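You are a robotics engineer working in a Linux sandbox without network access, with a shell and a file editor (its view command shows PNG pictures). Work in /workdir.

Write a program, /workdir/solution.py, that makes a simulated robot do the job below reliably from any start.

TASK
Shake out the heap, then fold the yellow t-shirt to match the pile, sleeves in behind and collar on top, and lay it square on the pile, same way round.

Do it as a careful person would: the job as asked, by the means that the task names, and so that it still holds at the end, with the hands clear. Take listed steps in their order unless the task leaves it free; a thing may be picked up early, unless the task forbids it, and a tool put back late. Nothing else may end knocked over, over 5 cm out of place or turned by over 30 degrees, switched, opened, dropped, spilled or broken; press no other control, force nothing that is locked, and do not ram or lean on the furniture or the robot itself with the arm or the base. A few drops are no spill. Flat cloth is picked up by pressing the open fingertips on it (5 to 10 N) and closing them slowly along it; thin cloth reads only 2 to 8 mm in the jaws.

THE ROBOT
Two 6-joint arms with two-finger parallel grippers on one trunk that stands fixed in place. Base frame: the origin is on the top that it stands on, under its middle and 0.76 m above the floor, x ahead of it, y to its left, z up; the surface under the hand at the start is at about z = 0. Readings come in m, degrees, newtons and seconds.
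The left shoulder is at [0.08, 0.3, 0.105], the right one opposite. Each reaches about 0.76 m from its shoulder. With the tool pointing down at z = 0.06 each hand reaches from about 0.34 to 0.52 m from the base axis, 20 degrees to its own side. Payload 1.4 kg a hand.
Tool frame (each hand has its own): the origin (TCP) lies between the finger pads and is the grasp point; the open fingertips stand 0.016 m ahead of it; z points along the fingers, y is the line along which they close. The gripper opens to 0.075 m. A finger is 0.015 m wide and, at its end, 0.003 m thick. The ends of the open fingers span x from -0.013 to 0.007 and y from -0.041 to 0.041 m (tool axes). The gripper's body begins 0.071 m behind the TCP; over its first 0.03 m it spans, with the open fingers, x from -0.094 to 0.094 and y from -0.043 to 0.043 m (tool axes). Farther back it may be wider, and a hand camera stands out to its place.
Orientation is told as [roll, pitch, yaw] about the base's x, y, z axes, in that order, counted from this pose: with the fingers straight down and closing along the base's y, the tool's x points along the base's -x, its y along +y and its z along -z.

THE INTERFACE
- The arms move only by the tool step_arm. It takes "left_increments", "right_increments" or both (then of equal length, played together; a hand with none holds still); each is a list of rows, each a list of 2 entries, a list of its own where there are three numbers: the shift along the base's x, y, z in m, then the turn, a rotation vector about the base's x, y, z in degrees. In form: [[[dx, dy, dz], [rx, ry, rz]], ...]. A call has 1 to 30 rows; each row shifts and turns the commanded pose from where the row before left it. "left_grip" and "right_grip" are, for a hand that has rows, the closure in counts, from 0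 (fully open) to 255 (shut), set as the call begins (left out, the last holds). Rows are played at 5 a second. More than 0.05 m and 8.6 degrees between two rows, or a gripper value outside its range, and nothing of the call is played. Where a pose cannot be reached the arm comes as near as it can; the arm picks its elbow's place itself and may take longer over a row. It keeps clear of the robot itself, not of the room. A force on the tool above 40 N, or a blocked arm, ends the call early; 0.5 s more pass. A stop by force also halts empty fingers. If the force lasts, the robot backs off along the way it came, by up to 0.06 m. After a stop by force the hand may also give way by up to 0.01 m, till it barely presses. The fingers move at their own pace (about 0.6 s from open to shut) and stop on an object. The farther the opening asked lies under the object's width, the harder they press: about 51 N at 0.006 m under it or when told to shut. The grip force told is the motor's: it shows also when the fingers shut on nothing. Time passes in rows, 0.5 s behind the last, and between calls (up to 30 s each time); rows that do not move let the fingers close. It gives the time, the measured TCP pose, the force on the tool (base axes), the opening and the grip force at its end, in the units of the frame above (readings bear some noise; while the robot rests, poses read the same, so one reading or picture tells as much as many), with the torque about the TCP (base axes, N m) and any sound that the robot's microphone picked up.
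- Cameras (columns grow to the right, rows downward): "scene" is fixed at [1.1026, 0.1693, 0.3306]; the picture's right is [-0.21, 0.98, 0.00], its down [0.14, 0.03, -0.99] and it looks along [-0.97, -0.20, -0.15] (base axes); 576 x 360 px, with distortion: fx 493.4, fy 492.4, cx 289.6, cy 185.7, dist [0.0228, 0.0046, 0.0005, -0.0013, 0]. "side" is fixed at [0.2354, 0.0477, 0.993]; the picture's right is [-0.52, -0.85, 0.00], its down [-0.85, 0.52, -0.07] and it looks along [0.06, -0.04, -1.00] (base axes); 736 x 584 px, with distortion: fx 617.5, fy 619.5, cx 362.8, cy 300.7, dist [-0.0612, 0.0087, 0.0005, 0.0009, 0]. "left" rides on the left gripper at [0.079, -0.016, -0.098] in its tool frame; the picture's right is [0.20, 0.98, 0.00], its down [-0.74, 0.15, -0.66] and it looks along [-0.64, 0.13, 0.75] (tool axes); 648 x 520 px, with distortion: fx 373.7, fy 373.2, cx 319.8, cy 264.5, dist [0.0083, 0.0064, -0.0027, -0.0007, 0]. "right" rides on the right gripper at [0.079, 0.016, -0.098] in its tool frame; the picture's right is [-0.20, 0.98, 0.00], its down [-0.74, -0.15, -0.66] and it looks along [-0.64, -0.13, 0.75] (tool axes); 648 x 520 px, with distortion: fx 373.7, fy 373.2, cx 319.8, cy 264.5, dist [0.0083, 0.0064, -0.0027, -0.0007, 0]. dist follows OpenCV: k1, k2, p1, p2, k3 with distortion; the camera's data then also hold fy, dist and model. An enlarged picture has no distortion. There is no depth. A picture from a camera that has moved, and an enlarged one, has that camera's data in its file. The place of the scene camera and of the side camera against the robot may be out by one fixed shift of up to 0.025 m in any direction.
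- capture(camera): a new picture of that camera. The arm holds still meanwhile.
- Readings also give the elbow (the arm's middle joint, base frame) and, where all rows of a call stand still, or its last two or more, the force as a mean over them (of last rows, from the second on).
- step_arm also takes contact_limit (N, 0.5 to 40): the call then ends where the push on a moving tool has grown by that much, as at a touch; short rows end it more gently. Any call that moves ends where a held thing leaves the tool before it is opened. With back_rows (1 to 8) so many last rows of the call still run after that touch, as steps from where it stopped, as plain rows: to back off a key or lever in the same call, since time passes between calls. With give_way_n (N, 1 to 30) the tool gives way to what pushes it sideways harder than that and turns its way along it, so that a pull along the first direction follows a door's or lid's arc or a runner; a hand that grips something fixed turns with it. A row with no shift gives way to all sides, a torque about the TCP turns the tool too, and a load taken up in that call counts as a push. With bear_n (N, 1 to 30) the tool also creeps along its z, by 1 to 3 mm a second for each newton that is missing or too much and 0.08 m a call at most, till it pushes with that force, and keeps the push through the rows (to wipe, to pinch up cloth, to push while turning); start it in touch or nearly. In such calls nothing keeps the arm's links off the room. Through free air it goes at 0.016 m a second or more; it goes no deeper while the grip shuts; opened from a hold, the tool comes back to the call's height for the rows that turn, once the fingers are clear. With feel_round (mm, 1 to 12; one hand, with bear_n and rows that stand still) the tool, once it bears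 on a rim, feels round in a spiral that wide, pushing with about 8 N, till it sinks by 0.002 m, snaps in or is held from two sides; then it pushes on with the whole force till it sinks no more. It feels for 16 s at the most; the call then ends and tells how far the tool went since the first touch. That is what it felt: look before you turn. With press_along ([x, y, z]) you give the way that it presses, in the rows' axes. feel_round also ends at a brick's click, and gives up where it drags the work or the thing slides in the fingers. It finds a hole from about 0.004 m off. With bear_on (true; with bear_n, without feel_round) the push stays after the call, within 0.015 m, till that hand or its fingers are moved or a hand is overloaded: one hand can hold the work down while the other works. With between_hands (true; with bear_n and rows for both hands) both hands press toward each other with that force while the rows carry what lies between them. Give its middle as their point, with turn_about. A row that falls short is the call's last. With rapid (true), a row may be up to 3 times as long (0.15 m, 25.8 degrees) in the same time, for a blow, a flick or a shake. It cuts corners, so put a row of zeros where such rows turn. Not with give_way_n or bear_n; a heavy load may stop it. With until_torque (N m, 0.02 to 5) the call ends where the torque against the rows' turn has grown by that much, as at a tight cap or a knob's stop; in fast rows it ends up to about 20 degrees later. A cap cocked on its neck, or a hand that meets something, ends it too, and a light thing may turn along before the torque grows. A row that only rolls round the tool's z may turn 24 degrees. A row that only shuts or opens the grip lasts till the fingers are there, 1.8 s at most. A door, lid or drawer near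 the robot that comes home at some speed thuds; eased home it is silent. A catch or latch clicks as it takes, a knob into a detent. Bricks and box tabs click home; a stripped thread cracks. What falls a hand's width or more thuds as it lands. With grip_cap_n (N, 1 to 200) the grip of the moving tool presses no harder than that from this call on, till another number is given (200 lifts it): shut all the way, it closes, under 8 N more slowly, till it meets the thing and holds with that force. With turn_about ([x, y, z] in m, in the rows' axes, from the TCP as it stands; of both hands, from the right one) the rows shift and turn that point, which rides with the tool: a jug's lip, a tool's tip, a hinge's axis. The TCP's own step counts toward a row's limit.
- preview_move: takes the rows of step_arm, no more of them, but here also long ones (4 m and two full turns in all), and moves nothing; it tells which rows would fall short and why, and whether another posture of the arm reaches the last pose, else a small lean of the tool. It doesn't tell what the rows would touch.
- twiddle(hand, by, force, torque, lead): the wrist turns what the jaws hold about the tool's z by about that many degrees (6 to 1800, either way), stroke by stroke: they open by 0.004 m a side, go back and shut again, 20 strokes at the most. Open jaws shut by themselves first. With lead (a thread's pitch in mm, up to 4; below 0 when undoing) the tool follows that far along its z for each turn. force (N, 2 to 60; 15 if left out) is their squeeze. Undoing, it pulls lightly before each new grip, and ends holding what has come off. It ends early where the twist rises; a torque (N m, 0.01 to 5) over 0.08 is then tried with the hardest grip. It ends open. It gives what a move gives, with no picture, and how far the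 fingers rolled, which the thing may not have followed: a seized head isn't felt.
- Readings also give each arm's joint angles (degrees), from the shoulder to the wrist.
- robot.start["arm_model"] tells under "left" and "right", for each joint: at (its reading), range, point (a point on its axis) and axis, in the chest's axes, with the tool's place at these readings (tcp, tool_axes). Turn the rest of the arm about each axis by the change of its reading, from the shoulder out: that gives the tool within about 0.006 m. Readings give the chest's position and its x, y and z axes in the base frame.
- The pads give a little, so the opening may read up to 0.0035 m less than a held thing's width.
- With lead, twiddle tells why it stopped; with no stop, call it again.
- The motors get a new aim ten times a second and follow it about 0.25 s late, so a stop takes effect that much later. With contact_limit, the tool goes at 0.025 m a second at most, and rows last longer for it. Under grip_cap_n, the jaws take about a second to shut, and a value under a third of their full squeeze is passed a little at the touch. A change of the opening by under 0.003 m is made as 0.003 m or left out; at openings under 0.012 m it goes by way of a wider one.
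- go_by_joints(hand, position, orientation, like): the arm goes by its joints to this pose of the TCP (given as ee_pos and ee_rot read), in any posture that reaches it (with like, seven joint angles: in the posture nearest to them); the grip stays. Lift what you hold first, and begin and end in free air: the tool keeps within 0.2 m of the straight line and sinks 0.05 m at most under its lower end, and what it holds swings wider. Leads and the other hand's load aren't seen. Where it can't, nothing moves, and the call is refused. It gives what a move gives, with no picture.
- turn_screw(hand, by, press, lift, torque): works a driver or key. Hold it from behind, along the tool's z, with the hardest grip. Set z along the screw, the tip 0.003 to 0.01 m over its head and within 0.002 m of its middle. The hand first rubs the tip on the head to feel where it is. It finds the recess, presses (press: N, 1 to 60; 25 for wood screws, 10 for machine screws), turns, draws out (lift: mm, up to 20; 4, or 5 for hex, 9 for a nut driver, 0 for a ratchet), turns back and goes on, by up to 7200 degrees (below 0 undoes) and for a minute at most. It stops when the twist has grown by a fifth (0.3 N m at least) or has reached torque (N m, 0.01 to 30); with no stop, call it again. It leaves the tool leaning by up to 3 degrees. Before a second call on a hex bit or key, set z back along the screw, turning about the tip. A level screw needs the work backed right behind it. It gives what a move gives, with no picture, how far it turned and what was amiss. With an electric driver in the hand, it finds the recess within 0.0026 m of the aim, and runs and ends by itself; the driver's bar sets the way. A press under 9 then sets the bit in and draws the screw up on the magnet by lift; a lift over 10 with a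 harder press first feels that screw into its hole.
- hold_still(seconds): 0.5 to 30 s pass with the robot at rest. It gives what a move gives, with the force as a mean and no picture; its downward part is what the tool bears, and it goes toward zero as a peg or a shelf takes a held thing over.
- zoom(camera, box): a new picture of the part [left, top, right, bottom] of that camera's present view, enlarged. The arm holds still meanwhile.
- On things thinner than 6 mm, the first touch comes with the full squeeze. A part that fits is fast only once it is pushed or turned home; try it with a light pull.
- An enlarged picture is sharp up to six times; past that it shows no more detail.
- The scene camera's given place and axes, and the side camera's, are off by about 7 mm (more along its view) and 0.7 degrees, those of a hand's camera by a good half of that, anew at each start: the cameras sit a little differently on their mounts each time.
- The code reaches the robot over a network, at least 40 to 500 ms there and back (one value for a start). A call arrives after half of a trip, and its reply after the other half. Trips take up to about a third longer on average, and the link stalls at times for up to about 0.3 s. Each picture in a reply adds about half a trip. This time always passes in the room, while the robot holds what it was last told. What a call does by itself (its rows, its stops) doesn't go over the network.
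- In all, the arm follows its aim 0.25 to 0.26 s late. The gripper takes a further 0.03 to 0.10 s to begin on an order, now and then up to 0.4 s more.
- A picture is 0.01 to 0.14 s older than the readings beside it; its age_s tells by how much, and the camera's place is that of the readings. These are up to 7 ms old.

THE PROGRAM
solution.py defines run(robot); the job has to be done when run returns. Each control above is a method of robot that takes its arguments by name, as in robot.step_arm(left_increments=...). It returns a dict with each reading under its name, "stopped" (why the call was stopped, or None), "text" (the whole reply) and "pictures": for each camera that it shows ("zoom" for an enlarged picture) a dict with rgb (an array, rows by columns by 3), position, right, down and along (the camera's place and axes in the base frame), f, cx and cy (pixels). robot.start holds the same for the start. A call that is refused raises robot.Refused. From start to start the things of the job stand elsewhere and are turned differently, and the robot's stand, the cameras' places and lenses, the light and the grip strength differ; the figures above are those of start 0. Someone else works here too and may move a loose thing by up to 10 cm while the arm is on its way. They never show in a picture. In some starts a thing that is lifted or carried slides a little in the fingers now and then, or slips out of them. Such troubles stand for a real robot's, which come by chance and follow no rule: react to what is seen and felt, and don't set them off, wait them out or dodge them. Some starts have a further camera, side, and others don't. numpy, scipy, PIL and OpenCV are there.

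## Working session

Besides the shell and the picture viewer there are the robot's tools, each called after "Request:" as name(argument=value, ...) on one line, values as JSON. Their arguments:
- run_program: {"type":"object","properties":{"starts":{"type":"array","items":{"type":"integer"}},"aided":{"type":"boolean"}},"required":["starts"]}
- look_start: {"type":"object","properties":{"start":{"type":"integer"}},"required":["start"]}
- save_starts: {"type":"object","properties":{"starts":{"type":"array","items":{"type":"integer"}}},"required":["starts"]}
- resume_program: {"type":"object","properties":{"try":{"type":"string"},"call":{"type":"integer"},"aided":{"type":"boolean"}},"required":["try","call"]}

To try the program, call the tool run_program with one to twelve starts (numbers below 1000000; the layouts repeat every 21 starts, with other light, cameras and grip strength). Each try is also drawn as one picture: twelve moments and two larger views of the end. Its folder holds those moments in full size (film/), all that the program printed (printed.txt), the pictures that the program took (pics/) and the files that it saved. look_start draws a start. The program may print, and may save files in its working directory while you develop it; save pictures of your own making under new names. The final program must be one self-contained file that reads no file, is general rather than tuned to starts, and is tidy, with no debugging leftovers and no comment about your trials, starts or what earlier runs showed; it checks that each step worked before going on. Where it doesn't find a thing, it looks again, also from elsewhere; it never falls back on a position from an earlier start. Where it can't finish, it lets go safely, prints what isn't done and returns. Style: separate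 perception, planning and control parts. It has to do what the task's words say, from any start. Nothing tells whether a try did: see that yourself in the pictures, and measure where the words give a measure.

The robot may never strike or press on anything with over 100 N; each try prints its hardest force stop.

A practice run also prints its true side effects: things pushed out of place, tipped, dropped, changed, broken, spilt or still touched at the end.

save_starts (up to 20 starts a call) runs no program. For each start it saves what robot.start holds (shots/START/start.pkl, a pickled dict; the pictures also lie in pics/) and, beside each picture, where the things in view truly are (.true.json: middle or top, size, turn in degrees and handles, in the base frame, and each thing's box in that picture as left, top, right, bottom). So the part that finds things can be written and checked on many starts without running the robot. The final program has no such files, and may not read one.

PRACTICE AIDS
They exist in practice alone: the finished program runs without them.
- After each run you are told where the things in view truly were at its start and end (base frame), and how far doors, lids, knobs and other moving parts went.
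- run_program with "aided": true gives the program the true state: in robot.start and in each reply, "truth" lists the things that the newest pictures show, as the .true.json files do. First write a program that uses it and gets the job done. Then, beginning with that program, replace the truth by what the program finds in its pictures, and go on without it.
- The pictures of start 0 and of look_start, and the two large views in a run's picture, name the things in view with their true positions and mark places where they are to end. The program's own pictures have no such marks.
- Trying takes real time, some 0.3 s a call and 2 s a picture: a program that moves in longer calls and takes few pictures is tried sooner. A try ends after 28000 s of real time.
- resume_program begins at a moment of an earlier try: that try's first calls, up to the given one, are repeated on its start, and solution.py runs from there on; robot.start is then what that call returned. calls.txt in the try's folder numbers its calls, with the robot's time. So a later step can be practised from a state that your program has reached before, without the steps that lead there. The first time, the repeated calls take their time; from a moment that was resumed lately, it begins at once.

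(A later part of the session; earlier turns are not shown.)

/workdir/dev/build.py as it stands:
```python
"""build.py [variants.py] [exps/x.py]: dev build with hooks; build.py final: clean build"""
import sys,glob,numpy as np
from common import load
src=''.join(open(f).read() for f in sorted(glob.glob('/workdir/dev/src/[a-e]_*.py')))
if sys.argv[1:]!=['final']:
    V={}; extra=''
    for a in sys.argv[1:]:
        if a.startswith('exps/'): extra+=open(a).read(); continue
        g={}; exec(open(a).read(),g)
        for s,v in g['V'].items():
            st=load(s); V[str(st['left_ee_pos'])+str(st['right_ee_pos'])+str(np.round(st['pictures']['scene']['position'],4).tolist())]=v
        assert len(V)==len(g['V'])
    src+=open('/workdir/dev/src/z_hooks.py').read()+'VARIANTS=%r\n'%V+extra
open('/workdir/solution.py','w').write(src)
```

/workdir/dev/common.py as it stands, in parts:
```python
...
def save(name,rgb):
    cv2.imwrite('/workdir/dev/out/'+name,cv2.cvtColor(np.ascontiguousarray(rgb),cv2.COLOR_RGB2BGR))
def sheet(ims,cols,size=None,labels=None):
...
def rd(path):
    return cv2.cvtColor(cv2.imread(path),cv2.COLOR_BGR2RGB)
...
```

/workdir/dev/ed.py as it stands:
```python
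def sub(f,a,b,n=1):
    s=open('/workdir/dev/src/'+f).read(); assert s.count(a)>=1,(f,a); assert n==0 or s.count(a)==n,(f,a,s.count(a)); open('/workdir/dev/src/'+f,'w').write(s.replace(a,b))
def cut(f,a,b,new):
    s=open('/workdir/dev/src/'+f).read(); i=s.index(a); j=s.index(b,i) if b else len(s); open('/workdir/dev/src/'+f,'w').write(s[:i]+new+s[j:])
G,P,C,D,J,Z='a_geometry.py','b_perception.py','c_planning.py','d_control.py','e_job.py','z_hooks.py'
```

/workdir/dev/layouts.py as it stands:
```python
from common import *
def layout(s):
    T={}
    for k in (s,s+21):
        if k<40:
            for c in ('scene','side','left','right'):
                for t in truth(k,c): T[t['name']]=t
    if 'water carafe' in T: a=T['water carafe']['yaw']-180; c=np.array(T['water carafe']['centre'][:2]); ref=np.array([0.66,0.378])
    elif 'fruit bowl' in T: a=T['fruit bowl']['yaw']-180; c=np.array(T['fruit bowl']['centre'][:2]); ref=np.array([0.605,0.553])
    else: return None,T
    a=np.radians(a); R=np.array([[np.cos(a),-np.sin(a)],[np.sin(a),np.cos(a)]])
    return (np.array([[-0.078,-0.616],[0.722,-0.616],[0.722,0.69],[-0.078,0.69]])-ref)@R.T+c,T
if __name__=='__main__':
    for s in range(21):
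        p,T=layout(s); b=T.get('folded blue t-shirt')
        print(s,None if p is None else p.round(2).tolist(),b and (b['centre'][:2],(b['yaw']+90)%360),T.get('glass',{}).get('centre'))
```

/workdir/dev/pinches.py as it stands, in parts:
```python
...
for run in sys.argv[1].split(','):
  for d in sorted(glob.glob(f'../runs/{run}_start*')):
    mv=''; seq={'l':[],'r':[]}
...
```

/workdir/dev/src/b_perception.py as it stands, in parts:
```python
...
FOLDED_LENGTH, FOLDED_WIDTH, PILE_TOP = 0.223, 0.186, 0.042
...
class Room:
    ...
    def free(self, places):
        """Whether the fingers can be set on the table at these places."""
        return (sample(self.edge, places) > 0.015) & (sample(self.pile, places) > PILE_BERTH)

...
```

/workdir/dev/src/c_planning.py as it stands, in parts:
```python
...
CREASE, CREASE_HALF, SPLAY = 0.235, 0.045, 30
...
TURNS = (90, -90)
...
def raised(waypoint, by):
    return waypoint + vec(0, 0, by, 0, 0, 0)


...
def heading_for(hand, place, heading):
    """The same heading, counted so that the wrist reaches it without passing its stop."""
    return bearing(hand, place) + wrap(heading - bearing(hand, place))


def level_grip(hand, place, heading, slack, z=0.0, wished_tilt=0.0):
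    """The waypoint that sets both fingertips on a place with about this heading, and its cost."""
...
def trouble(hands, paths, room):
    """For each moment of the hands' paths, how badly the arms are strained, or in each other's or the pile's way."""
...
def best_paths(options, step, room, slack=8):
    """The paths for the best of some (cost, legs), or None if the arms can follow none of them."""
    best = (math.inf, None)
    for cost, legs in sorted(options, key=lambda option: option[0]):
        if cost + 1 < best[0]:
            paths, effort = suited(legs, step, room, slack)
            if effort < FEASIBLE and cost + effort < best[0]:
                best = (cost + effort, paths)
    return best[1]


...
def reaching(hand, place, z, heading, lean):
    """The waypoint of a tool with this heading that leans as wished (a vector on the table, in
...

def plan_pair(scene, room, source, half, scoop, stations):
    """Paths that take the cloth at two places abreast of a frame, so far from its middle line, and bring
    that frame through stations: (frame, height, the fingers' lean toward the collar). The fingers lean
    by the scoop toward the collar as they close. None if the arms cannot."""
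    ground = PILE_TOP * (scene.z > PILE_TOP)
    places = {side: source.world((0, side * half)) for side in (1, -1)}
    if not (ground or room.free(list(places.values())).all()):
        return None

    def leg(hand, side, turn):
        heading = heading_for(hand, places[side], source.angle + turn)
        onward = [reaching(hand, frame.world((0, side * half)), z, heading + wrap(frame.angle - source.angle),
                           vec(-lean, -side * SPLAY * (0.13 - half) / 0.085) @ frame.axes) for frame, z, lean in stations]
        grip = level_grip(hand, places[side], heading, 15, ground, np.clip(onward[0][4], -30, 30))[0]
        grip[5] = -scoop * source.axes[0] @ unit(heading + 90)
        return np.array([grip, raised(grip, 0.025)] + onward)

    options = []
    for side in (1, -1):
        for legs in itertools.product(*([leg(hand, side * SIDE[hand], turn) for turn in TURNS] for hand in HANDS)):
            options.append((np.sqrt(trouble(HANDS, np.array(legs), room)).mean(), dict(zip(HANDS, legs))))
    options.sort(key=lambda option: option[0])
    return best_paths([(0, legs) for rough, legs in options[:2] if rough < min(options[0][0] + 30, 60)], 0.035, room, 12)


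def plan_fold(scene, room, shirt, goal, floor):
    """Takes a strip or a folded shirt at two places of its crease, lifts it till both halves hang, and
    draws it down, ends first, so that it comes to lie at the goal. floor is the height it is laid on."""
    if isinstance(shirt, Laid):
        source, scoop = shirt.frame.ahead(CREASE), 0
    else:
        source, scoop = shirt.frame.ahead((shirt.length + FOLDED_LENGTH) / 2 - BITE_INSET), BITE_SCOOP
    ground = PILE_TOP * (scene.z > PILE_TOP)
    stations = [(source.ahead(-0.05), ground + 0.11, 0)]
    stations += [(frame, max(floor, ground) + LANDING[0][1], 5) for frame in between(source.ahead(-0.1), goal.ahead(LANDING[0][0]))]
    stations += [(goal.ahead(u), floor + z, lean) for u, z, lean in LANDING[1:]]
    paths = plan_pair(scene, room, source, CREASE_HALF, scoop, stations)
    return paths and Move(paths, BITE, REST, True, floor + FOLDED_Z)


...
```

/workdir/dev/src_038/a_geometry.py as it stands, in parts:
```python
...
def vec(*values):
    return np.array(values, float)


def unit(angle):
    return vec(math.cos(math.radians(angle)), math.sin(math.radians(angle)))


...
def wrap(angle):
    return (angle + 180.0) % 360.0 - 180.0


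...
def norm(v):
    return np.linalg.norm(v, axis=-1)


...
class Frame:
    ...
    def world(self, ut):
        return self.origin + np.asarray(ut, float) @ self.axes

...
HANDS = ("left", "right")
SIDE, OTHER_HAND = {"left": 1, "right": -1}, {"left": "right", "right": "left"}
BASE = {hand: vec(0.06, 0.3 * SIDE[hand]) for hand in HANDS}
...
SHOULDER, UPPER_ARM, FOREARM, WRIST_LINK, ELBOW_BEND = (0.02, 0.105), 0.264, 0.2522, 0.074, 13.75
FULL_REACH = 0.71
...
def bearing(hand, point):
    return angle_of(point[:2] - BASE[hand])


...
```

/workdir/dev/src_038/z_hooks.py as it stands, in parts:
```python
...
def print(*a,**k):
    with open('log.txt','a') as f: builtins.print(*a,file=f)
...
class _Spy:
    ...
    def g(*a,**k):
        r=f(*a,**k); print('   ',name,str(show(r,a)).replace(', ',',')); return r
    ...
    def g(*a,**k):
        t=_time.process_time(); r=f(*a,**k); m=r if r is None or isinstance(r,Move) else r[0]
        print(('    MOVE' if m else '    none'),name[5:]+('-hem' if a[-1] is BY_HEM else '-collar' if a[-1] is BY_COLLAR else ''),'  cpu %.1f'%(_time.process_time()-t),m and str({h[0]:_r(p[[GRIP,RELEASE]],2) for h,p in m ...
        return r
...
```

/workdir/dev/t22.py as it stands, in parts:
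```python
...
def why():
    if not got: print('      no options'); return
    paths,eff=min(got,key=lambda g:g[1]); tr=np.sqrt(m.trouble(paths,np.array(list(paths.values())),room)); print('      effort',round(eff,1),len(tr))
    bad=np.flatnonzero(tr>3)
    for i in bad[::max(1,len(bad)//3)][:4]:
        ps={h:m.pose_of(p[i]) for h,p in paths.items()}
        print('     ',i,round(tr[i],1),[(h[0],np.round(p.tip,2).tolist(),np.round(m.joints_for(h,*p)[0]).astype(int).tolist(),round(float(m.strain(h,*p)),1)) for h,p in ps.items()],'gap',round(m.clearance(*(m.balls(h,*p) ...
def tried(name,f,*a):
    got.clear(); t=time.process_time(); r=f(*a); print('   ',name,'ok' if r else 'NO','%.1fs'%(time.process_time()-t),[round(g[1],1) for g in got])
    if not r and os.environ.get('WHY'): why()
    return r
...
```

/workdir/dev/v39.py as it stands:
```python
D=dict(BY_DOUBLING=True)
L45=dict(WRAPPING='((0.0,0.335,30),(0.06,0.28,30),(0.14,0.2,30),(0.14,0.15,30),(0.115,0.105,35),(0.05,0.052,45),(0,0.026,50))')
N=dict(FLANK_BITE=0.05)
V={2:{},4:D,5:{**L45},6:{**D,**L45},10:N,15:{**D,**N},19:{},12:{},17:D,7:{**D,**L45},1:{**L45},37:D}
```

```bash
cd /workdir/dev; (TURN=40 WHY=1 python3 - <<'E'
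import re,sys
s=open('t22.py').read().replace("if not r and os","if os").replace("min(got,key=lambda g:g[1])","min(got[:2],key=lambda g:g[1])")
open('t22.py','w').write(s)
E
); (TURN=40 WHY=1 python3 t22.py 6,15,5 w > o1.txt &  TURN=40 WHY=1 python3 t22.py 0,11,13,20 w > o2.txt; wait); cat o1.txt o2.txt | sed 's/np.float64//g'; rm -f log.txt
```

```text
6 pile ([0.307, 0.287], -178.0) flat ([0.575, 0.0], -180.0) goal ([0.36, -0.01], 140.0)
    wrap ok 11.9s [(4.9), (4.8)]
      effort 4.8 64
      36 3.2 [('l', [0.24, 0.22, 0.37], [-76, -36, 89, 87, 68, -56], 3.2), ('r', [0.36, 0.23, 0.37], [53, 27, 52, 30, 35, -104], 0.0)] gap 0.058
15 pile ([0.319, 0.272], 165.0) flat ([0.573, -0.034], 174.0) goal ([0.364, -0.015], 137.0)
    wrap ok 5.6s [(6.9), (2.9)]
      effort 2.9 50
5 pile ([0.299, 0.301], -160.0) flat ([0.575, 0.0], -180.0) goal ([0.36, 0.0], 140.0)
    wrap ok 10.0s [(1.0), (2.0)]
      effort 1.0 63
0 pile ([0.313, -0.337], 46.0) flat ([0.551, -0.09], 165.0) goal ([0.346, -0.025], 143.0)
    wrap ok 20.2s [(25.3), (59.8), (8.1), (2.8)]
      effort 25.3 51
      30 4.6 [('l', [0.31, -0.19, 0.38], [-66, 19, 53, 38, -2, 56], 0.0), ('r', [0.25, -0.3, 0.38], [37, -30, 74, 88, -31, -30], 4.3)] gap 0.033
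      31 10.5 [('l', [0.31, -0.22, 0.38], [-66, 21, 52, 34, -6, 59], 0.0), ('r', [0.24, -0.31, 0.38], [33, -28, 69, 94, -30, -27], 10.5)] gap 0.039
      32 15.6 [('l', [0.31, -0.24, 0.38], [-66, 24, 50, 31, -9, 63], 0.0), ('r', [0.22, -0.33, 0.38], [14, -25, 61, 100, -14, -34], 15.6)] gap 0.055
      33 5.4 [('l', [0.32, -0.25, 0.36], [-65, 28, 50, 29, -9, 63], 0.0), ('r', [0.24, -0.34, 0.36], [18, -31, 77, 89, -24, -34], 5.2)] gap 0.037
11 pile ([0.325, -0.281], 59.0) flat ([0.556, -0.068], 168.0) goal ([0.33, 0.01], 140.0)
    wrap ok 9.8s [(36.7), (17.9), (3.3), (0.9)]
      effort 17.9 50
      29 3.8 [('l', [0.3, -0.16, 0.38], [-65, 19, 46, 51, -2, 50], 0.0), ('r', [0.25, -0.27, 0.38], [57, -33, 81, 87, -46, -26], 3.3)] gap 0.03
      30 11.7 [('l', [0.3, -0.19, 0.38], [-65, 21, 45, 48, -5, 53], 0.0), ('r', [0.24, -0.29, 0.38], [43, -28, 70, 96, -32, -32], 11.6)] gap 0.033
      31 4.0 [('l', [0.31, -0.19, 0.36], [-65, 21, 51, 42, -4, 55], 0.0), ('r', [0.25, -0.3, 0.36], [36, -32, 78, 87, -31, -32], 3.5)] gap 0.029
      47 4.2 [('l', [0.3, -0.19, 0.07], [-63, 25, 96, 13, -11, 56], 0.0), ('r', [0.24, -0.29, 0.07], [2, -55, 149, 53, 12, -59], 3.8)] gap 0.029
13 pile ([0.309, -0.342], 41.0) flat ([0.527, -0.132], 159.0) goal ([0.326, -0.045], 143.0)
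    wrap ok 13.6s [(29.3), (77.0), (4.7), (30.3)]
      effort 29.3 51
      30 7.0 [('l', [0.32, -0.2, 0.38], [-65, 21, 51, 39, -5, 59], 0.0), ('r', [0.24, -0.3, 0.38], [40, -30, 73, 91, -34, -25], 6.8)] gap 0.034
      31 12.4 [('l', [0.32, -0.22, 0.38], [-65, 24, 49, 36, -8, 63], 0.0), ('r', [0.23, -0.31, 0.38], [27, -27, 66, 96, -23, -28], 12.4)] gap 0.045
      32 16.8 [('l', [0.31, -0.24, 0.38], [-65, 27, 45, 34, -12, 66], 0.0), ('r', [0.22, -0.33, 0.38], [24, -25, 62, 101, -24, -24], 16.8)] gap 0.051
      33 6.9 [('l', [0.33, -0.26, 0.36], [-64, 29, 49, 28, -12, 66], 0.0), ('r', [0.23, -0.34, 0.36], [19, -31, 75, 91, -24, -30], 6.8)] gap 0.042
20 pile ([0.325, -0.264], 44.0) flat ([0.556, -0.068], 168.0) goal ([0.324, 0.015], 137.0)
    wrap ok 8.3s [(66.0), (65.8), (0.2)]
      effort 65.8 51
      2 6.4 [('l', [0.23, -0.0, 0.0], [-65, 5, 128, 20, 10, -19], 0.0), ('r', [0.32, -0.09, 0.0], [21, 31, 99, 62, 23, 61], 0.0)] gap 0.027
      31 13.3 [('l', [0.33, -0.15, 0.38], [-60, 17, 49, 51, -9, 64], 0.0), ('r', [0.25, -0.24, 0.38], [-29, -33, 82, 97, 38, 101], 13.3)] gap 0.08
      34 5.1 [('l', [0.35, -0.19, 0.34], [-59, 24, 51, 41, -14, 69], 0.0), ('r', [0.26, -0.28, 0.34], [-14, -35, 87, 89, 10, 118], 5.0)] gap 0.046
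```

```bash
cd /workdir/dev; python3 - <<'E'
from ed import *
cut(C,'def plan_pair(','def plan_fold(','''def within_reach(places, z):
    """The hands' places at a height, shifted together so that neither is too near its arm's foot or too far."""
    nearest = np.interp(z, (0.1, 0.38), (0.15, 0.225))
    farthest = SHOULDER[0] + math.sqrt((FULL_REACH + 0.015) ** 2 - (z - SHOULDER[1]) ** 2)
    shift = np.zeros(2)
    for hand in 3 * HANDS:
        reach = norm(places[hand] + shift - BASE[hand])
        shift += (np.clip(reach, nearest, farthest) - reach) * unit(bearing(hand, places[hand] + shift))
    return {hand: place + shift * min(1, 0.06 / (norm(shift) + 1e-9)) for hand, place in places.items()}


def plan_pair(scene, room, source, half, scoop, stations):
    """Paths that take the cloth at two places abreast of a frame, so far from its middle line, and bring
    that frame through stations: (frame, height, the fingers' lean toward its back). The fingers lean
    that way by the scoop as they close. None if the arms cannot."""
    ground, splay = PILE_TOP * (scene.z > PILE_TOP), SPLAY * (0.13 - half) / 0.085
    if not (ground or room.free(source.world([(0, half), (0, -half)])).all()):
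        return None

    def leg(hand, side, turn):
        def places(frame):
            return {hand: frame.world((0, side * half)), OTHER_HAND[hand]: frame.world((0, -side * half))}

        heading = heading_for(hand, places(source)[hand], source.angle + turn)
        onward = [reaching(hand, (within_reach(places(frame), z) if z > 0.12 else places(frame))[hand], z,
                           heading + wrap(frame.angle - source.angle), vec(-lean, -side * splay) @ frame.axes)
                  for frame, z, lean in stations]
        grip = level_grip(hand, places(source)[hand], heading, 15, ground, np.clip(onward[0][4], -30, 30))[0]
        grip[5] = -scoop * source.axes[0] @ unit(heading + 90)
        return np.array([grip, raised(grip, 0.025)] + onward)

    options = []
    for side in (1, -1):
        for legs in itertools.product(*([leg(hand, side * SIDE[hand], turn) for turn in TURNS] for hand in HANDS)):
            options.append((np.sqrt(trouble(HANDS, np.array(legs), room)).mean(), dict(zip(HANDS, legs))))
    options.sort(key=lambda option: option[0])
    return best_paths([(0, legs) for rough, legs in options[:3] if rough < min(options[0][0] + 30, 60)], 0.035, room, 12)


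''')
sub(C,"        if cost + 1 < best[0]:","        if cost + 2.5 < best[0]:")
E
python3 build.py;  (TURN=40 WHY=1 python3 t22.py 6,15,5,9,8,14,3 w > o1.txt &  TURN=40 WHY=1 python3 t22.py 0,11,13,20,16,18 w > o2.txt; wait); cat o1.txt o2.txt | sed 's/np.float64//g'; rm -f log.txt
```

```text
6 pile ([0.307, 0.287], -178.0) flat ([0.575, 0.0], -180.0) goal ([0.36, -0.01], 140.0)
    wrap ok 2.4s [(0.7)]
      effort 0.7 49
15 pile ([0.319, 0.272], 165.0) flat ([0.573, -0.034], 174.0) goal ([0.364, -0.015], 137.0)
    wrap ok 2.9s [(0.7)]
      effort 0.7 42
5 pile ([0.299, 0.301], -160.0) flat ([0.575, 0.0], -180.0) goal ([0.36, 0.0], 140.0)
    wrap ok 6.2s [(0.6)]
      effort 0.6 65
9 pile ([0.35, 0.301], -162.0) flat ([0.575, 0.0], -180.0) goal ([0.36, 0.0], 140.0)
    wrap ok 4.4s [(0.7)]
      effort 0.7 62
8 pile ([0.713, -0.03], 79.0) flat ([0.575, 0.0], -180.0) goal ([0.36, 0.0], 140.0)
    wrap ok 3.8s [(0.4)]
      effort 0.4 46
14 pile ([0.75, 0.02], 79.0) flat ([0.575, 0.0], -180.0) goal ([0.36, 0.0], 140.0)
    wrap ok 2.1s [(0.4)]
      effort 0.4 46
3 pile ([0.418, -0.363], 31.0) flat ([0.551, -0.09], 165.0) goal ([0.346, -0.035], 143.0)
    wrap ok 2.7s [(0.7)]
      effort 0.7 51
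0 pile ([0.313, -0.337], 46.0) flat ([0.551, -0.09], 165.0) goal ([0.346, -0.025], 143.0)
    wrap ok 3.7s [(0.5)]
      effort 0.5 51
11 pile ([0.325, -0.281], 59.0) flat ([0.556, -0.068], 168.0) goal ([0.33, 0.01], 140.0)
    wrap ok 3.1s [(0.7)]
      effort 0.7 48
13 pile ([0.309, -0.342], 41.0) flat ([0.527, -0.132], 159.0) goal ([0.326, -0.045], 143.0)
    wrap ok 3.6s [(0.8)]
      effort 0.8 51
20 pile ([0.325, -0.264], 44.0) flat ([0.556, -0.068], 168.0) goal ([0.324, 0.015], 137.0)
    wrap ok 3.0s [(0.8)]
      effort 0.8 50
16 pile ([0.427, -0.306], 65.0) flat ([0.575, 0.0], -180.0) goal ([0.36, 0.0], 140.0)
    wrap ok 3.3s [(0.9)]
      effort 0.9 48
18 pile ([0.426, -0.307], 36.0) flat ([0.573, -0.034], 174.0) goal ([0.36, 0.0], 140.0)
    wrap ok 4.3s [(0.8)]
      effort 0.8 51
```

```bash
cd /workdir/dev; sed -i 's/,1:{\*\*L45}/,29:{**L45}/' v39.py; python3 build.py v39.py exps/w1.py
(python3 fake4.py 6,29 > o1.txt 2>&1 & python3 fake4.py 7,37 > o2.txt 2>&1; wait); cat o1.txt o2.txt; grep -h "MOVE wrap\|none\|Error\|line " ../runs/fk_start{6,7,29,37}/log.txt | cut -c1-220
```

```text
6 t=123 draw shake ([0.18, -0.02], 0) hem ([0.6, 0.0], -180) double([0.46, -0.093], 140) carry([-0.004, -0.001], 0) []
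29 t=119 draw shake ([0.17, 0.0], 0) hem ([0.6, 0.0], -180) halve([0.458, -0.084], 140) carry([-0.004, 0.0], 2) []
       (0, 1, 'r row 26 [0.32 0.2  0.47] margin 29 jump 25 crowd 0')
7 t=132 draw shake ([0.14, 0.07], -24) hem ([0.57, -0.08], 168) double([0.45, -0.108], 142) carry([-0.0, -0.006], 2) []
37 t=127 draw shake ([0.15, -0.1], 18) hem ([0.58, -0.04], 174) double([0.459, -0.084], 140) carry([-0.002, -0.006], 2) []
    MOVE wrap   cpu 1.9 {'l': [[0.26,-0.04,0.0,-39.51,37.55,0.02],[0.23,0.21,0.07,-8.06,35.82,39.14]],'r': [[0.35,-0.12,0.0,-41.56,-30.92,-0.01],[0.36,0.22,0.07,19.8,-6.87,71.99]]}
    MOVE wrap   cpu 3.0 {'l': [[0.25,-0.06,0.0,-37.34,41.23,-0.02],[0.35,-0.23,0.07,-161.64,27.57,57.65]],'r': [[0.35,-0.13,0.0,132.95,29.0,-0.02],[0.26,-0.31,0.07,56.07,27.66,-24.61]]}
    MOVE wrap   cpu 1.8 {'l': [[0.26,-0.03,0.0,-40.39,41.14,-0.01],[0.65,0.05,0.07,-120.37,30.57,53.56]],'r': [[0.35,-0.11,0.0,135.11,31.38,-0.03],[0.63,-0.07,0.07,96.22,36.48,-46.73]]}
    MOVE wrap   cpu 2.2 {'l': [[0.26,-0.03,0.0,-40.33,41.25,-0.0],[0.39,-0.21,0.07,-127.41,31.96,38.14]],'r': [[0.35,-0.11,0.0,-45.93,-23.19,0.02],[0.34,-0.33,0.07,-103.38,-33.95,34.3]]}
```

Request:
run_program(starts=[2,4,5,6,10,15,19,12,17,7,29,37], aided=true)

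```text
start 2: the program ran to its end; ended at 148 s after 82 calls; force stops 0; side effects: none; picture: runs/039_start2/film.png
truly, at the start (base frame, m): yellow t-shirt middle [0.205, 0.066, 0.033], its own corners (two of the hem, then the upper outer ends) [[0.131, 0.049, 0.002], [0.182, 0.064, 0.001], [0.257, -0.027, 0.001], [0.139, 0.129, 0.001]], the middle of its top edge [0.284, 0.045, 0.003], 19% lying open; folded blue t-shirt middle [0.339, 0.272, 0.031], turned -100.0 degrees; folded green t-shirt middle [0.336, 0.259, 0.01], turned -102.0 degrees; glass middle [0.635, 0.228, 0.045], turned -174.0 degrees; water carafe middle [0.66, 0.378, 0.105], turned 180.0 degrees; orange middle [0.57, 0.563, 0.038], turned -177.0 degrees; fruit bowl middle [0.605, 0.553, 0.036], turned -180.0 degrees; apple middle [0.642, 0.554, 0.037], turned -179.0 degrees
truly, at the end (base frame, m): yellow t-shirt middle [0.328, 0.272, 0.057], its own corners (two of the hem, then the upper outer ends) [[0.412, 0.303, 0.043], [0.403, 0.251, 0.056], [0.349, 0.3, 0.06], [0.349, 0.3, 0.043]], the middle of its top edge [0.436, 0.244, 0.044], 29% lying open; folded blue t-shirt middle [0.34, 0.272, 0.031], turned -100.0 degrees; folded green t-shirt middle [0.336, 0.259, 0.01], turned -102.0 degrees; water carafe middle [0.66, 0.378, 0.105], turned 180.0 degrees; glass middle [0.635, 0.228, 0.045], turned -174.0 degrees

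start 4: the program ran to its end; ended at 143 s after 84 calls; force stops 0; side effects: none; picture: runs/039_start4/film.png
truly, at the start (base frame, m): yellow t-shirt middle [0.204, 0.036, 0.033], its own corners (two of the hem, then the upper outer ends) [[0.127, 0.039, 0.002], [0.181, 0.04, 0.001], [0.229, -0.067, 0.001], [0.157, 0.115, 0.001]], the middle of its top edge [0.274, -0.005, 0.003], 19% lying open; folded blue t-shirt middle [0.324, 0.264, 0.031], turned -67.0 degrees; folded green t-shirt middle [0.326, 0.256, 0.01], turned -70.0 degrees; glass middle [0.616, 0.263, 0.045], turned -170.0 degrees; water carafe middle [0.66, 0.378, 0.105], turned 180.0 degrees; orange middle [0.57, 0.563, 0.038], turned -177.0 degrees; fruit bowl middle [0.605, 0.553, 0.036], turned -180.0 degrees; apple middle [0.642, 0.554, 0.037], turned -179.0 degrees
truly, at the end (base frame, m): yellow t-shirt middle [0.306, 0.254, 0.059], its own corners (two of the hem, then the upper outer ends) [[0.325, 0.204, 0.043], [0.317, 0.253, 0.06], [0.293, 0.28, 0.053], [0.374, 0.24, 0.043]], the middle of its top edge [0.432, 0.282, 0.046], 27% lying open; folded blue t-shirt middle [0.33, 0.267, 0.031], turned -69.0 degrees; folded green t-shirt middle [0.329, 0.256, 0.01], turned -70.0 degrees; glass middle [0.616, 0.263, 0.045], turned -170.0 degrees; water carafe middle [0.66, 0.378, 0.105], turned 180.0 degrees

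start 5: the program ran to its end; ended at 150 s after 83 calls; force stops 0; side effects: none; picture: runs/039_start5/film.png
truly, at the start (base frame, m): yellow t-shirt middle [0.229, 0.043, 0.033], its own corners (two of the hem, then the upper outer ends) [[0.153, 0.037, 0.002], [0.206, 0.045, 0.001], [0.267, -0.055, 0.001], [0.172, 0.115, 0.001]], the middle of its top edge [0.304, 0.012, 0.003], 18% lying open; folded blue t-shirt middle [0.299, 0.301, 0.031], turned -70.0 degrees; folded green t-shirt middle [0.301, 0.296, 0.01], turned -73.0 degrees; water carafe middle [0.66, 0.378, 0.105], turned 180.0 degrees; glass middle [0.657, 0.221, 0.045], turned -178.0 degrees; orange middle [0.57, 0.563, 0.038], turned -177.0 degrees; fruit bowl middle [0.605, 0.553, 0.036], turned -180.0 degrees; apple middle [0.642, 0.554, 0.037], turned -179.0 degrees
truly, at the end (base frame, m): yellow t-shirt middle [0.304, 0.285, 0.06], its own corners (two of the hem, then the upper outer ends) [[0.395, 0.334, 0.05], [0.365, 0.265, 0.057], [0.32, 0.328, 0.062], [0.358, 0.332, 0.043]], the middle of its top edge [0.404, 0.315, 0.051], 25% lying open; folded blue t-shirt middle [0.3, 0.301, 0.031], turned -70.0 degrees; folded green t-shirt middle [0.302, 0.295, 0.01], turned -73.0 degrees; water carafe middle [0.66, 0.378, 0.105], turned 180.0 degrees; glass middle [0.657, 0.221, 0.045], turned -178.0 degrees

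start 6: the program ran to its end; ended at 170 s after 92 calls; force stops 0; side effects: none; picture: runs/039_start6/film.png
truly, at the start (base frame, m): yellow t-shirt middle [0.198, 0.059, 0.033], its own corners (two of the hem, then the upper outer ends) [[0.131, 0.022, 0.002], [0.176, 0.05, 0.001], [0.273, -0.016, 0.001], [0.117, 0.102, 0.001]], the middle of its top edge [0.279, 0.061, 0.003], 19% lying open; folded blue t-shirt middle [0.307, 0.287, 0.031], turned -88.0 degrees; folded green t-shirt middle [0.307, 0.279, 0.01], turned -90.0 degrees; glass middle [0.631, 0.273, 0.045], turned 171.0 degrees; water carafe middle [0.66, 0.378, 0.105], turned 180.0 degrees; orange middle [0.57, 0.563, 0.038], turned -177.0 degrees; fruit bowl middle [0.605, 0.553, 0.036], turned -180.0 degrees
truly, at the end (base frame, m): yellow t-shirt middle [0.308, 0.248, 0.063], its own corners (two of the hem, then the upper outer ends) [[0.204, 0.193, 0.033], [0.345, 0.251, 0.049], [0.357, 0.282, 0.063], [0.253, 0.261, 0.043]], the middle of its top edge [0.431, 0.297, 0.034], 23% lying open; folded blue t-shirt middle [0.307, 0.287, 0.031], turned -88.0 degrees; folded green t-shirt middle [0.307, 0.279, 0.01], turned -90.0 degrees; water carafe middle [0.66, 0.378, 0.105], turned 180.0 degrees; glass middle [0.631, 0.273, 0.045], turned 171.0 degrees

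start 10: the program ran to its end; ended at 137 s after 83 calls; force stops 0; side effects: none; picture: runs/039_start10/film.png
truly, at the start (base frame, m): yellow t-shirt middle [0.165, 0.072, 0.033], its own corners (two of the hem, then the upper outer ends) [[0.093, 0.046, 0.002], [0.142, 0.067, 0.001], [0.228, -0.013, 0.001], [0.091, 0.127, 0.001]], the middle of its top edge [0.246, 0.062, 0.003], 19% lying open; folded blue t-shirt middle [0.356, 0.271, 0.031], turned -80.0 degrees; folded green t-shirt middle [0.359, 0.269, 0.01], turned -83.0 degrees; water carafe middle [0.66, 0.378, 0.105], turned 180.0 degrees; glass middle [0.665, 0.228, 0.045], turned 174.0 degrees; orange middle [0.569, 0.566, 0.038], turned -178.0 degrees; fruit bowl middle [0.604, 0.556, 0.036], turned 179.0 degrees; apple middle [0.641, 0.557, 0.037], turned 180.0 degrees
truly, at the end (base frame, m): yellow t-shirt middle [0.355, 0.273, 0.057], its own corners (two of the hem, then the upper outer ends) [[0.434, 0.321, 0.048], [0.426, 0.291, 0.056], [0.399, 0.302, 0.063], [0.387, 0.298, 0.042]], the middle of its top edge [0.472, 0.252, 0.043], 28% lying open; folded blue t-shirt middle [0.357, 0.27, 0.031], turned -80.0 degrees; folded green t-shirt middle [0.359, 0.268, 0.01], turned -83.0 degrees; water carafe middle [0.66, 0.378, 0.105], turned 180.0 degrees; glass middle [0.665, 0.228, 0.045], turned 174.0 degrees

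start 15: the program ran to its end; ended at 141 s after 83 calls; force stops 0; side effects: none; picture: runs/039_start15/film.png
truly, at the start (base frame, m): yellow t-shirt middle [0.224, 0.02, 0.033], its own corners (two of the hem, then the upper outer ends) [[0.15, 0.0, 0.002], [0.201, 0.017, 0.001], [0.278, -0.071, 0.001], [0.155, 0.081, 0.001]], the middle of its top edge [0.303, 0.002, 0.003], 19% lying open; folded blue t-shirt middle [0.319, 0.272, 0.031], turned -105.0 degrees; folded green t-shirt middle [0.315, 0.264, 0.01], turned -108.0 degrees; glass middle [0.64, 0.277, 0.045], turned -176.0 degrees; water carafe middle [0.66, 0.378, 0.105], turned 180.0 degrees; orange middle [0.553, 0.566, 0.038], turned -177.0 degrees; fruit bowl middle [0.589, 0.556, 0.036], turned -180.0 degrees; apple middle [0.626, 0.558, 0.037], turned -179.0 degrees
truly, at the end (base frame, m): yellow t-shirt middle [0.298, 0.291, 0.059], its own corners (two of the hem, then the upper outer ends) [[0.266, 0.231, 0.043], [0.272, 0.328, 0.063], [0.254, 0.246, 0.059], [0.391, 0.24, 0.049]], the middle of its top edge [0.424, 0.249, 0.05], 29% lying open; folded blue t-shirt middle [0.32, 0.271, 0.031], turned -106.0 degrees; folded green t-shirt middle [0.315, 0.264, 0.01], turned -109.0 degrees; water carafe middle [0.66, 0.378, 0.105], turned 180.0 degrees; glass middle [0.64, 0.277, 0.045], turned -176.0 degrees

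start 19: the program ran to its end; ended at 190 s after 101 calls; force stops 0; side effects: none; picture: runs/039_start19/film.png
truly, at the start (base frame, m): yellow t-shirt middle [0.228, 0.044, 0.033], its own corners (two of the hem, then the upper outer ends) [[0.153, 0.031, 0.002], [0.205, 0.043, 0.001], [0.275, -0.051, 0.001], [0.166, 0.111, 0.001]], the middle of its top edge [0.306, 0.019, 0.003], 19% lying open; folded blue t-shirt middle [0.338, 0.268, 0.031], turned -95.0 degrees; folded green t-shirt middle [0.336, 0.255, 0.01], turned -97.0 degrees; glass middle [0.609, 0.256, 0.045], turned 162.0 degrees; water carafe middle [0.66, 0.378, 0.105], turned 180.0 degrees; orange middle [0.57, 0.563, 0.038], turned -177.0 degrees; fruit bowl middle [0.605, 0.553, 0.036], turned -180.0 degrees; apple middle [0.642, 0.554, 0.037], turned -179.0 degrees
truly, at the end (base frame, m): yellow t-shirt middle [0.33, 0.273, 0.054], its own corners (two of the hem, then the upper outer ends) [[0.401, 0.295, 0.043], [0.38, 0.224, 0.052], [0.363, 0.32, 0.061], [0.372, 0.29, 0.043]], the middle of its top edge [0.445, 0.238, 0.047], 31% lying open; folded blue t-shirt middle [0.34, 0.27, 0.031], turned -96.0 degrees; folded green t-shirt middle [0.336, 0.256, 0.01], turned -97.0 degrees; glass middle [0.609, 0.256, 0.045], turned 162.0 degrees; water carafe middle [0.66, 0.378, 0.105], turned 180.0 degrees

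start 12: the program ran to its end; ended at 260 s after 136 calls; force stops 0; side effects: none; picture: runs/039_start12/film.png
truly, at the start (base frame, m): yellow t-shirt middle [0.287, -0.062, 0.033], its own corners (two of the hem, then the upper outer ends) [[0.316, 0.009, 0.002], [0.298, -0.042, 0.001], [0.181, -0.051, 0.001], [0.377, -0.044, 0.001]], the middle of its top edge [0.225, -0.114, 0.003], 19% lying open; folded blue t-shirt middle [0.325, -0.364, 0.031], turned 166.0 degrees; folded green t-shirt middle [0.316, -0.357, 0.01], turned 163.0 degrees; glass middle [0.075, -0.583, 0.045], turned 27.0 degrees; water carafe middle [0.154, -0.663, 0.105], turned 45.0 degrees; orange middle [0.349, -0.73, 0.038], turned 48.0 degrees
truly, at the end (base frame, m): yellow t-shirt middle [0.365, -0.379, 0.045], its own corners (two of the hem, then the upper outer ends) [[0.389, -0.481, 0.012], [0.333, -0.393, 0.051], [0.384, -0.42, 0.043], [0.405, -0.435, 0.001]], the middle of its top edge [0.298, -0.482, 0.038], 32% lying open; folded blue t-shirt middle [0.325, -0.364, 0.031], turned 165.0 degrees; folded green t-shirt middle [0.316, -0.357, 0.01], turned 163.0 degrees

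start 17: the program ran to its end; ended at 199 s after 111 calls; force stops 0; side effects: none; picture: runs/039_start17/film.png
truly, at the start (base frame, m): yellow t-shirt middle [0.336, 0.003, 0.033], its own corners (two of the hem, then the upper outer ends) [[0.365, 0.073, 0.002], [0.347, 0.023, 0.001], [0.23, 0.013, 0.001], [0.426, 0.02, 0.001]], the middle of its top edge [0.274, -0.05, 0.003], 19% lying open; folded blue t-shirt middle [0.359, -0.322, 0.031], turned 149.0 degrees; folded green t-shirt middle [0.356, -0.322, 0.01], turned 146.0 degrees; glass middle [0.164, -0.49, 0.045], turned 48.0 degrees
truly, at the end (base frame, m): yellow t-shirt middle [0.369, -0.317, 0.056], its own corners (two of the hem, then the upper outer ends) [[0.36, -0.342, 0.045], [0.294, -0.337, 0.059], [0.392, -0.333, 0.061], [0.397, -0.41, 0.046]], the middle of its top edge [0.281, -0.392, 0.052], 32% lying open; folded blue t-shirt middle [0.359, -0.322, 0.031], turned 149.0 degrees; folded green t-shirt middle [0.356, -0.322, 0.01], turned 146.0 degrees; glass middle [0.164, -0.49, 0.045], turned 48.0 degrees

start 7: the program ran to its end; ended at 247 s after 115 calls; force stops 0; side effects: none; picture: runs/039_start7/film.png
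truly, at the start (base frame, m): yellow t-shirt middle [0.203, -0.036, 0.033], its own corners (two of the hem, then the upper outer ends) [[0.256, 0.018, 0.002], [0.221, -0.022, 0.001], [0.109, 0.015, 0.001], [0.292, -0.054, 0.001]], the middle of its top edge [0.125, -0.06, 0.003], 19% lying open; folded blue t-shirt middle [0.342, -0.329, 0.031], turned 128.0 degrees; folded green t-shirt middle [0.333, -0.317, 0.01], turned 125.0 degrees; orange middle [0.349, -0.659, 0.038], turned 48.0 degrees; water carafe middle [0.154, -0.593, 0.105], turned 45.0 degrees; glass middle [0.074, -0.514, 0.045], turned 32.0 degrees; fruit bowl middle [0.317, -0.677, 0.036], turned 45.0 degrees; apple middle [0.291, -0.704, 0.037], turned 46.0 degrees
truly, at the end (base frame, m): yellow t-shirt middle [0.41, -0.068, 0.007], its own corners (two of the hem, then the upper outer ends) [[0.254, 0.145, 0.012], [0.188, -0.109, 0.002], [0.412, -0.172, 0.007], [0.506, 0.038, 0.002]], the middle of its top edge [0.588, -0.155, 0.004], 76% lying open; folded blue t-shirt middle [0.342, -0.329, 0.031], turned 128.0 degrees; folded green t-shirt middle [0.333, -0.317, 0.01], turned 125.0 degrees; water carafe middle [0.154, -0.593, 0.105], turned 45.0 degrees

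start 29: the program ran to its end; ended at 141 s after 85 calls; force stops 0; side effects: none; picture: runs/039_start29/film.png
truly, at the start (base frame, m): yellow t-shirt middle [0.425, 0.108, 0.033], its own corners (two of the hem, then the upper outer ends) [[0.418, 0.184, 0.002], [0.426, 0.131, 0.001], [0.327, 0.068, 0.001], [0.497, 0.165, 0.001]], the middle of its top edge [0.395, 0.032, 0.003], 19% lying open; glass middle [0.66, -0.348, 0.045], turned 90.0 degrees; water carafe middle [0.778, -0.36, 0.105], turned 90.0 degrees; folded blue t-shirt middle [0.713, -0.03, 0.031], turned 169.0 degrees; folded green t-shirt middle [0.701, -0.027, 0.01], turned 166.0 degrees
truly, at the end (base frame, m): yellow t-shirt middle [0.716, 0.003, 0.057], its own corners (two of the hem, then the upper outer ends) [[0.731, -0.064, 0.043], [0.669, -0.09, 0.047], [0.738, -0.002, 0.061], [0.761, -0.01, 0.043]], the middle of its top edge [0.704, -0.107, 0.049], 25% lying open; glass middle [0.66, -0.348, 0.045], turned 90.0 degrees

start 37: the program ran to its end; ended at 157 s after 96 calls; force stops 0; side effects: none; picture: runs/039_start37/film.png
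truly, at the start (base frame, m): yellow t-shirt middle [0.364, 0.028, 0.033], its own corners (two of the hem, then the upper outer ends) [[0.421, 0.079, 0.002], [0.383, 0.041, 0.001], [0.274, 0.083, 0.001], [0.453, 0.005, 0.001]], the middle of its top edge [0.285, 0.007, 0.003], 19% lying open; folded blue t-shirt middle [0.427, -0.306, 0.031], turned 155.0 degrees; folded green t-shirt middle [0.421, -0.303, 0.01], turned 152.0 degrees; glass middle [0.166, -0.472, 0.045], turned 82.0 degrees; water carafe middle [0.225, -0.593, 0.105], turned 45.0 degrees
truly, at the end (base frame, m): yellow t-shirt middle [0.433, -0.296, 0.062], its own corners (two of the hem, then the upper outer ends) [[0.384, -0.277, 0.045], [0.501, -0.266, 0.057], [0.376, -0.362, 0.046], [0.466, -0.3, 0.043]], the middle of its top edge [0.378, -0.425, 0.037], 30% lying open; folded blue t-shirt middle [0.43, -0.29, 0.031], turned 151.0 degrees; folded green t-shirt middle [0.426, -0.292, 0.01], turned 149.0 degrees; glass middle [0.166, -0.472, 0.045], turned 82.0 degrees; water carafe middle [0.225, -0.593, 0.105], turned 45.0 degrees
```

```bash
cd /workdir/dev; cat > sn.py <<'E'
"""sn.py RUN starts regex W [cols]: the snaps whose name matches (a trailing index list picks from them)"""
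import sys,glob,re
from common import *
run=sys.argv[1]; starts=sys.argv[2].split(',') if sys.argv[2]!='all' else sorted([d.split('start')[1] for d in glob.glob(f'../runs/{run}_start*')],key=int)
W=int(sys.argv[4]); ims=[]; pick=eval(sys.argv[5]) if len(sys.argv)>5 else None
for s in starts:
    fs=[f for f in sorted(glob.glob(f'../runs/{run}_start{s}/snap_*.png')) if re.search(sys.argv[3],f.split('/')[-1])]
    if pick is not None: fs=[fs[i] for i in pick if -len(fs)<=i<len(fs)]
    for f in fs:
        im=cv2.resize(rd(f),(W,W),interpolation=cv2.INTER_AREA); m=im.astype(np.float32); im=np.clip(m*225/np.percentile(m,99),0,255).astype(np.uint8).copy()
        cv2.putText(im,s+':'+f.split('/')[-1][5:-4],(2,14),0,0.5,(255,0,0),1); ims.append(im)
out=sheet(ims,1600//W); save('m.png',out); print(out.shape)
E
python3 sn.py 039 all end 266; for s in 2 4 5 6 10 15 19 12 17 7 29 37; do echo == $s; grep -h "variant\|MOVE\|none\|find_halved\|find_package\|off_sq\|untid\|Error\|Not done\|STOPPED" ../runs/039_start$s/log.txt | cut -c1-110 | sed 's/cpu.*//' | tr -s ' \n' ' '; echo; done
```

```text
(1064, 1596, 3)
== 2
variant {} /workdir/runs/039_start2 MOVE draw MOVE shake MOVE shake-hem MOVE halve find_halved [([0.451,-0.112],141.7),0.2228,[0.155,0.163],0.0017,0.0827] MOVE wrap find_package [([0.448,0.27],174.9),0.2155,0.2065,0.0076,0.0076,True] untidiness 0.9491 off_square 0.9512 
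== 4
variant {'BY_DOUBLING': True} /workdir/runs/039_start4 MOVE draw MOVE shake MOVE shake-hem MOVE double find_halved [([0.466,-0.085],143.1),0.2212,[0.137,0.153],0.004,0.0875] MOVE wrap find_package [([0.424,0.297],-160.5),0.2414,0.1785,0.0076,0.0043,True] untidiness 0.8742 off_square 0.8318 
== 5
variant {'WRAPPING': '((0.0,0.335,30),(0.06,0.28,30),(0.14,0.2,30),(0.14,0.15,30),(0.115,0.105,35),(0.05,0.052 MOVE draw MOVE shake MOVE shake-hem MOVE halve find_halved [([0.452,-0.078],140.0),0.2221,[0.155,0.155],0.0022,0.0687] MOVE wrap find_package [([0.404,0.329],-158.6),0.2154,0.1837,0.0064,0.0065,True] untidiness 0.8071 off_square 0.6301 
== 6
variant {'BY_DOUBLING': True, 'WRAPPING': '((0.0,0.335,30),(0.06,0.28,30),(0.14,0.2,30),(0.14,0.15,30),(0.115, MOVE draw MOVE shake MOVE shake-hem MOVE double find_halved [([0.441,-0.099],136.6),0.2647,[0.133,0.133],0.003,0.0371] MOVE wrap find_package [([0.419,0.259],179.2),0.2489,0.2214,0.0119,0.0206,False] untidiness 2.57 off_square 1.8732 
== 10
variant {'FLANK_BITE': 0.05} /workdir/runs/039_start10 MOVE draw MOVE shake MOVE shake-hem MOVE halve find_halved [([0.458,-0.112],137.6),0.2279,[0.168,0.14],0.0013,0.0763] MOVE wrap find_package [([0.469,0.29],-170.7),0.2221,0.2027,0.0088,0.0047,True] untidiness 0.6677 off_square 0.7414 
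== 15
variant {'BY_DOUBLING': True, 'FLANK_BITE': 0.05} /workdir/runs/039_start15 MOVE draw MOVE shake MOVE shake-hem MOVE double find_halved [([0.446,-0.106],141.3),0.2308,[0.118,0.134],0.0077,0.0814] MOVE wrap find_package [([0.418,0.265],164.4),0.2465,0.1797,0.0045,0.004,True] untidiness 1.1174 off_square 1.0485 
== 19
variant {} /workdir/runs/039_start19 MOVE draw MOVE shake MOVE shake-hem MOVE smooth MOVE halve find_halved [([0.45,-0.114],141.5),0.2303,[0.16,0.156],0.0012,0.0676] MOVE wrap find_halved [([0.45,-0.115],141.5),0.2306,[0.161,0.157],0.0012,0.0648] MOVE wrap find_package [([0.449,0.273],175.7),0.229,0.2112,0.0096,0.0084,True] untidiness 1.0522 off_square 0.8558 
== 12
variant {} /workdir/runs/039_start12 MOVE draw MOVE shake MOVE shake-hem MOVE shake-hem MOVE shake-hem none shake-hem MOVE shake-hem MOVE halve find_halved [([0.269,-0.092],39.4),0.2366,[0.162,0.146],0.0016,0.0703] MOVE wrap find_halved [([0.27,-0.092],39.5),0.2367,[0.162,0.146],0.0017,0.0727] MOVE wrap 
== 17
variant {'BY_DOUBLING': True} /workdir/runs/039_start17 MOVE draw MOVE shake MOVE shake-hem MOVE smooth none shake-hem MOVE shake-hem MOVE double find_halved [([0.29,-0.09],42.2),0.2446,[0.148,0.148],0.0044,0.0352] MOVE wrap find_package [([0.313,-0.418],59.2),0.2299,0.2105,0.0075,0.0089,False] untidiness 1.1116 off_square 1.3365 
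== 7
variant {'BY_DOUBLING': True, 'WRAPPING': '((0.0,0.335,30),(0.06,0.28,30),(0.14,0.2,30),(0.14,0.15,30),(0.115, MOVE draw MOVE shake MOVE shake-hem MOVE smooth MOVE smooth MOVE shake-hem MOVE smooth MOVE smooth 
== 29
variant {'WRAPPING': '((0.0,0.335,30),(0.06,0.28,30),(0.14,0.2,30),(0.14,0.15,30),(0.115,0.105,35),(0.05,0.052 MOVE draw MOVE shake MOVE shake-hem MOVE halve find_halved [([0.457,-0.077],142.0),0.2201,[0.148,0.172],0.0017,0.0797] MOVE wrap find_package [([0.72,-0.115],86.9),0.2224,0.1849,0.0094,0.0052,True] untidiness 0.6465 off_square 1.8042 
== 37
variant {'BY_DOUBLING': True} /workdir/runs/039_start37 MOVE draw MOVE shake MOVE shake-hem none double MOVE halve find_halved [([0.451,-0.069],137.7),0.2278,[0.141,0.141],0.0017,0.0968] MOVE wrap find_package [([0.369,-0.398],62.6),0.2566,0.2144,0.0157,0.0082,True] untidiness 1.5994 off_square 0.974 
```

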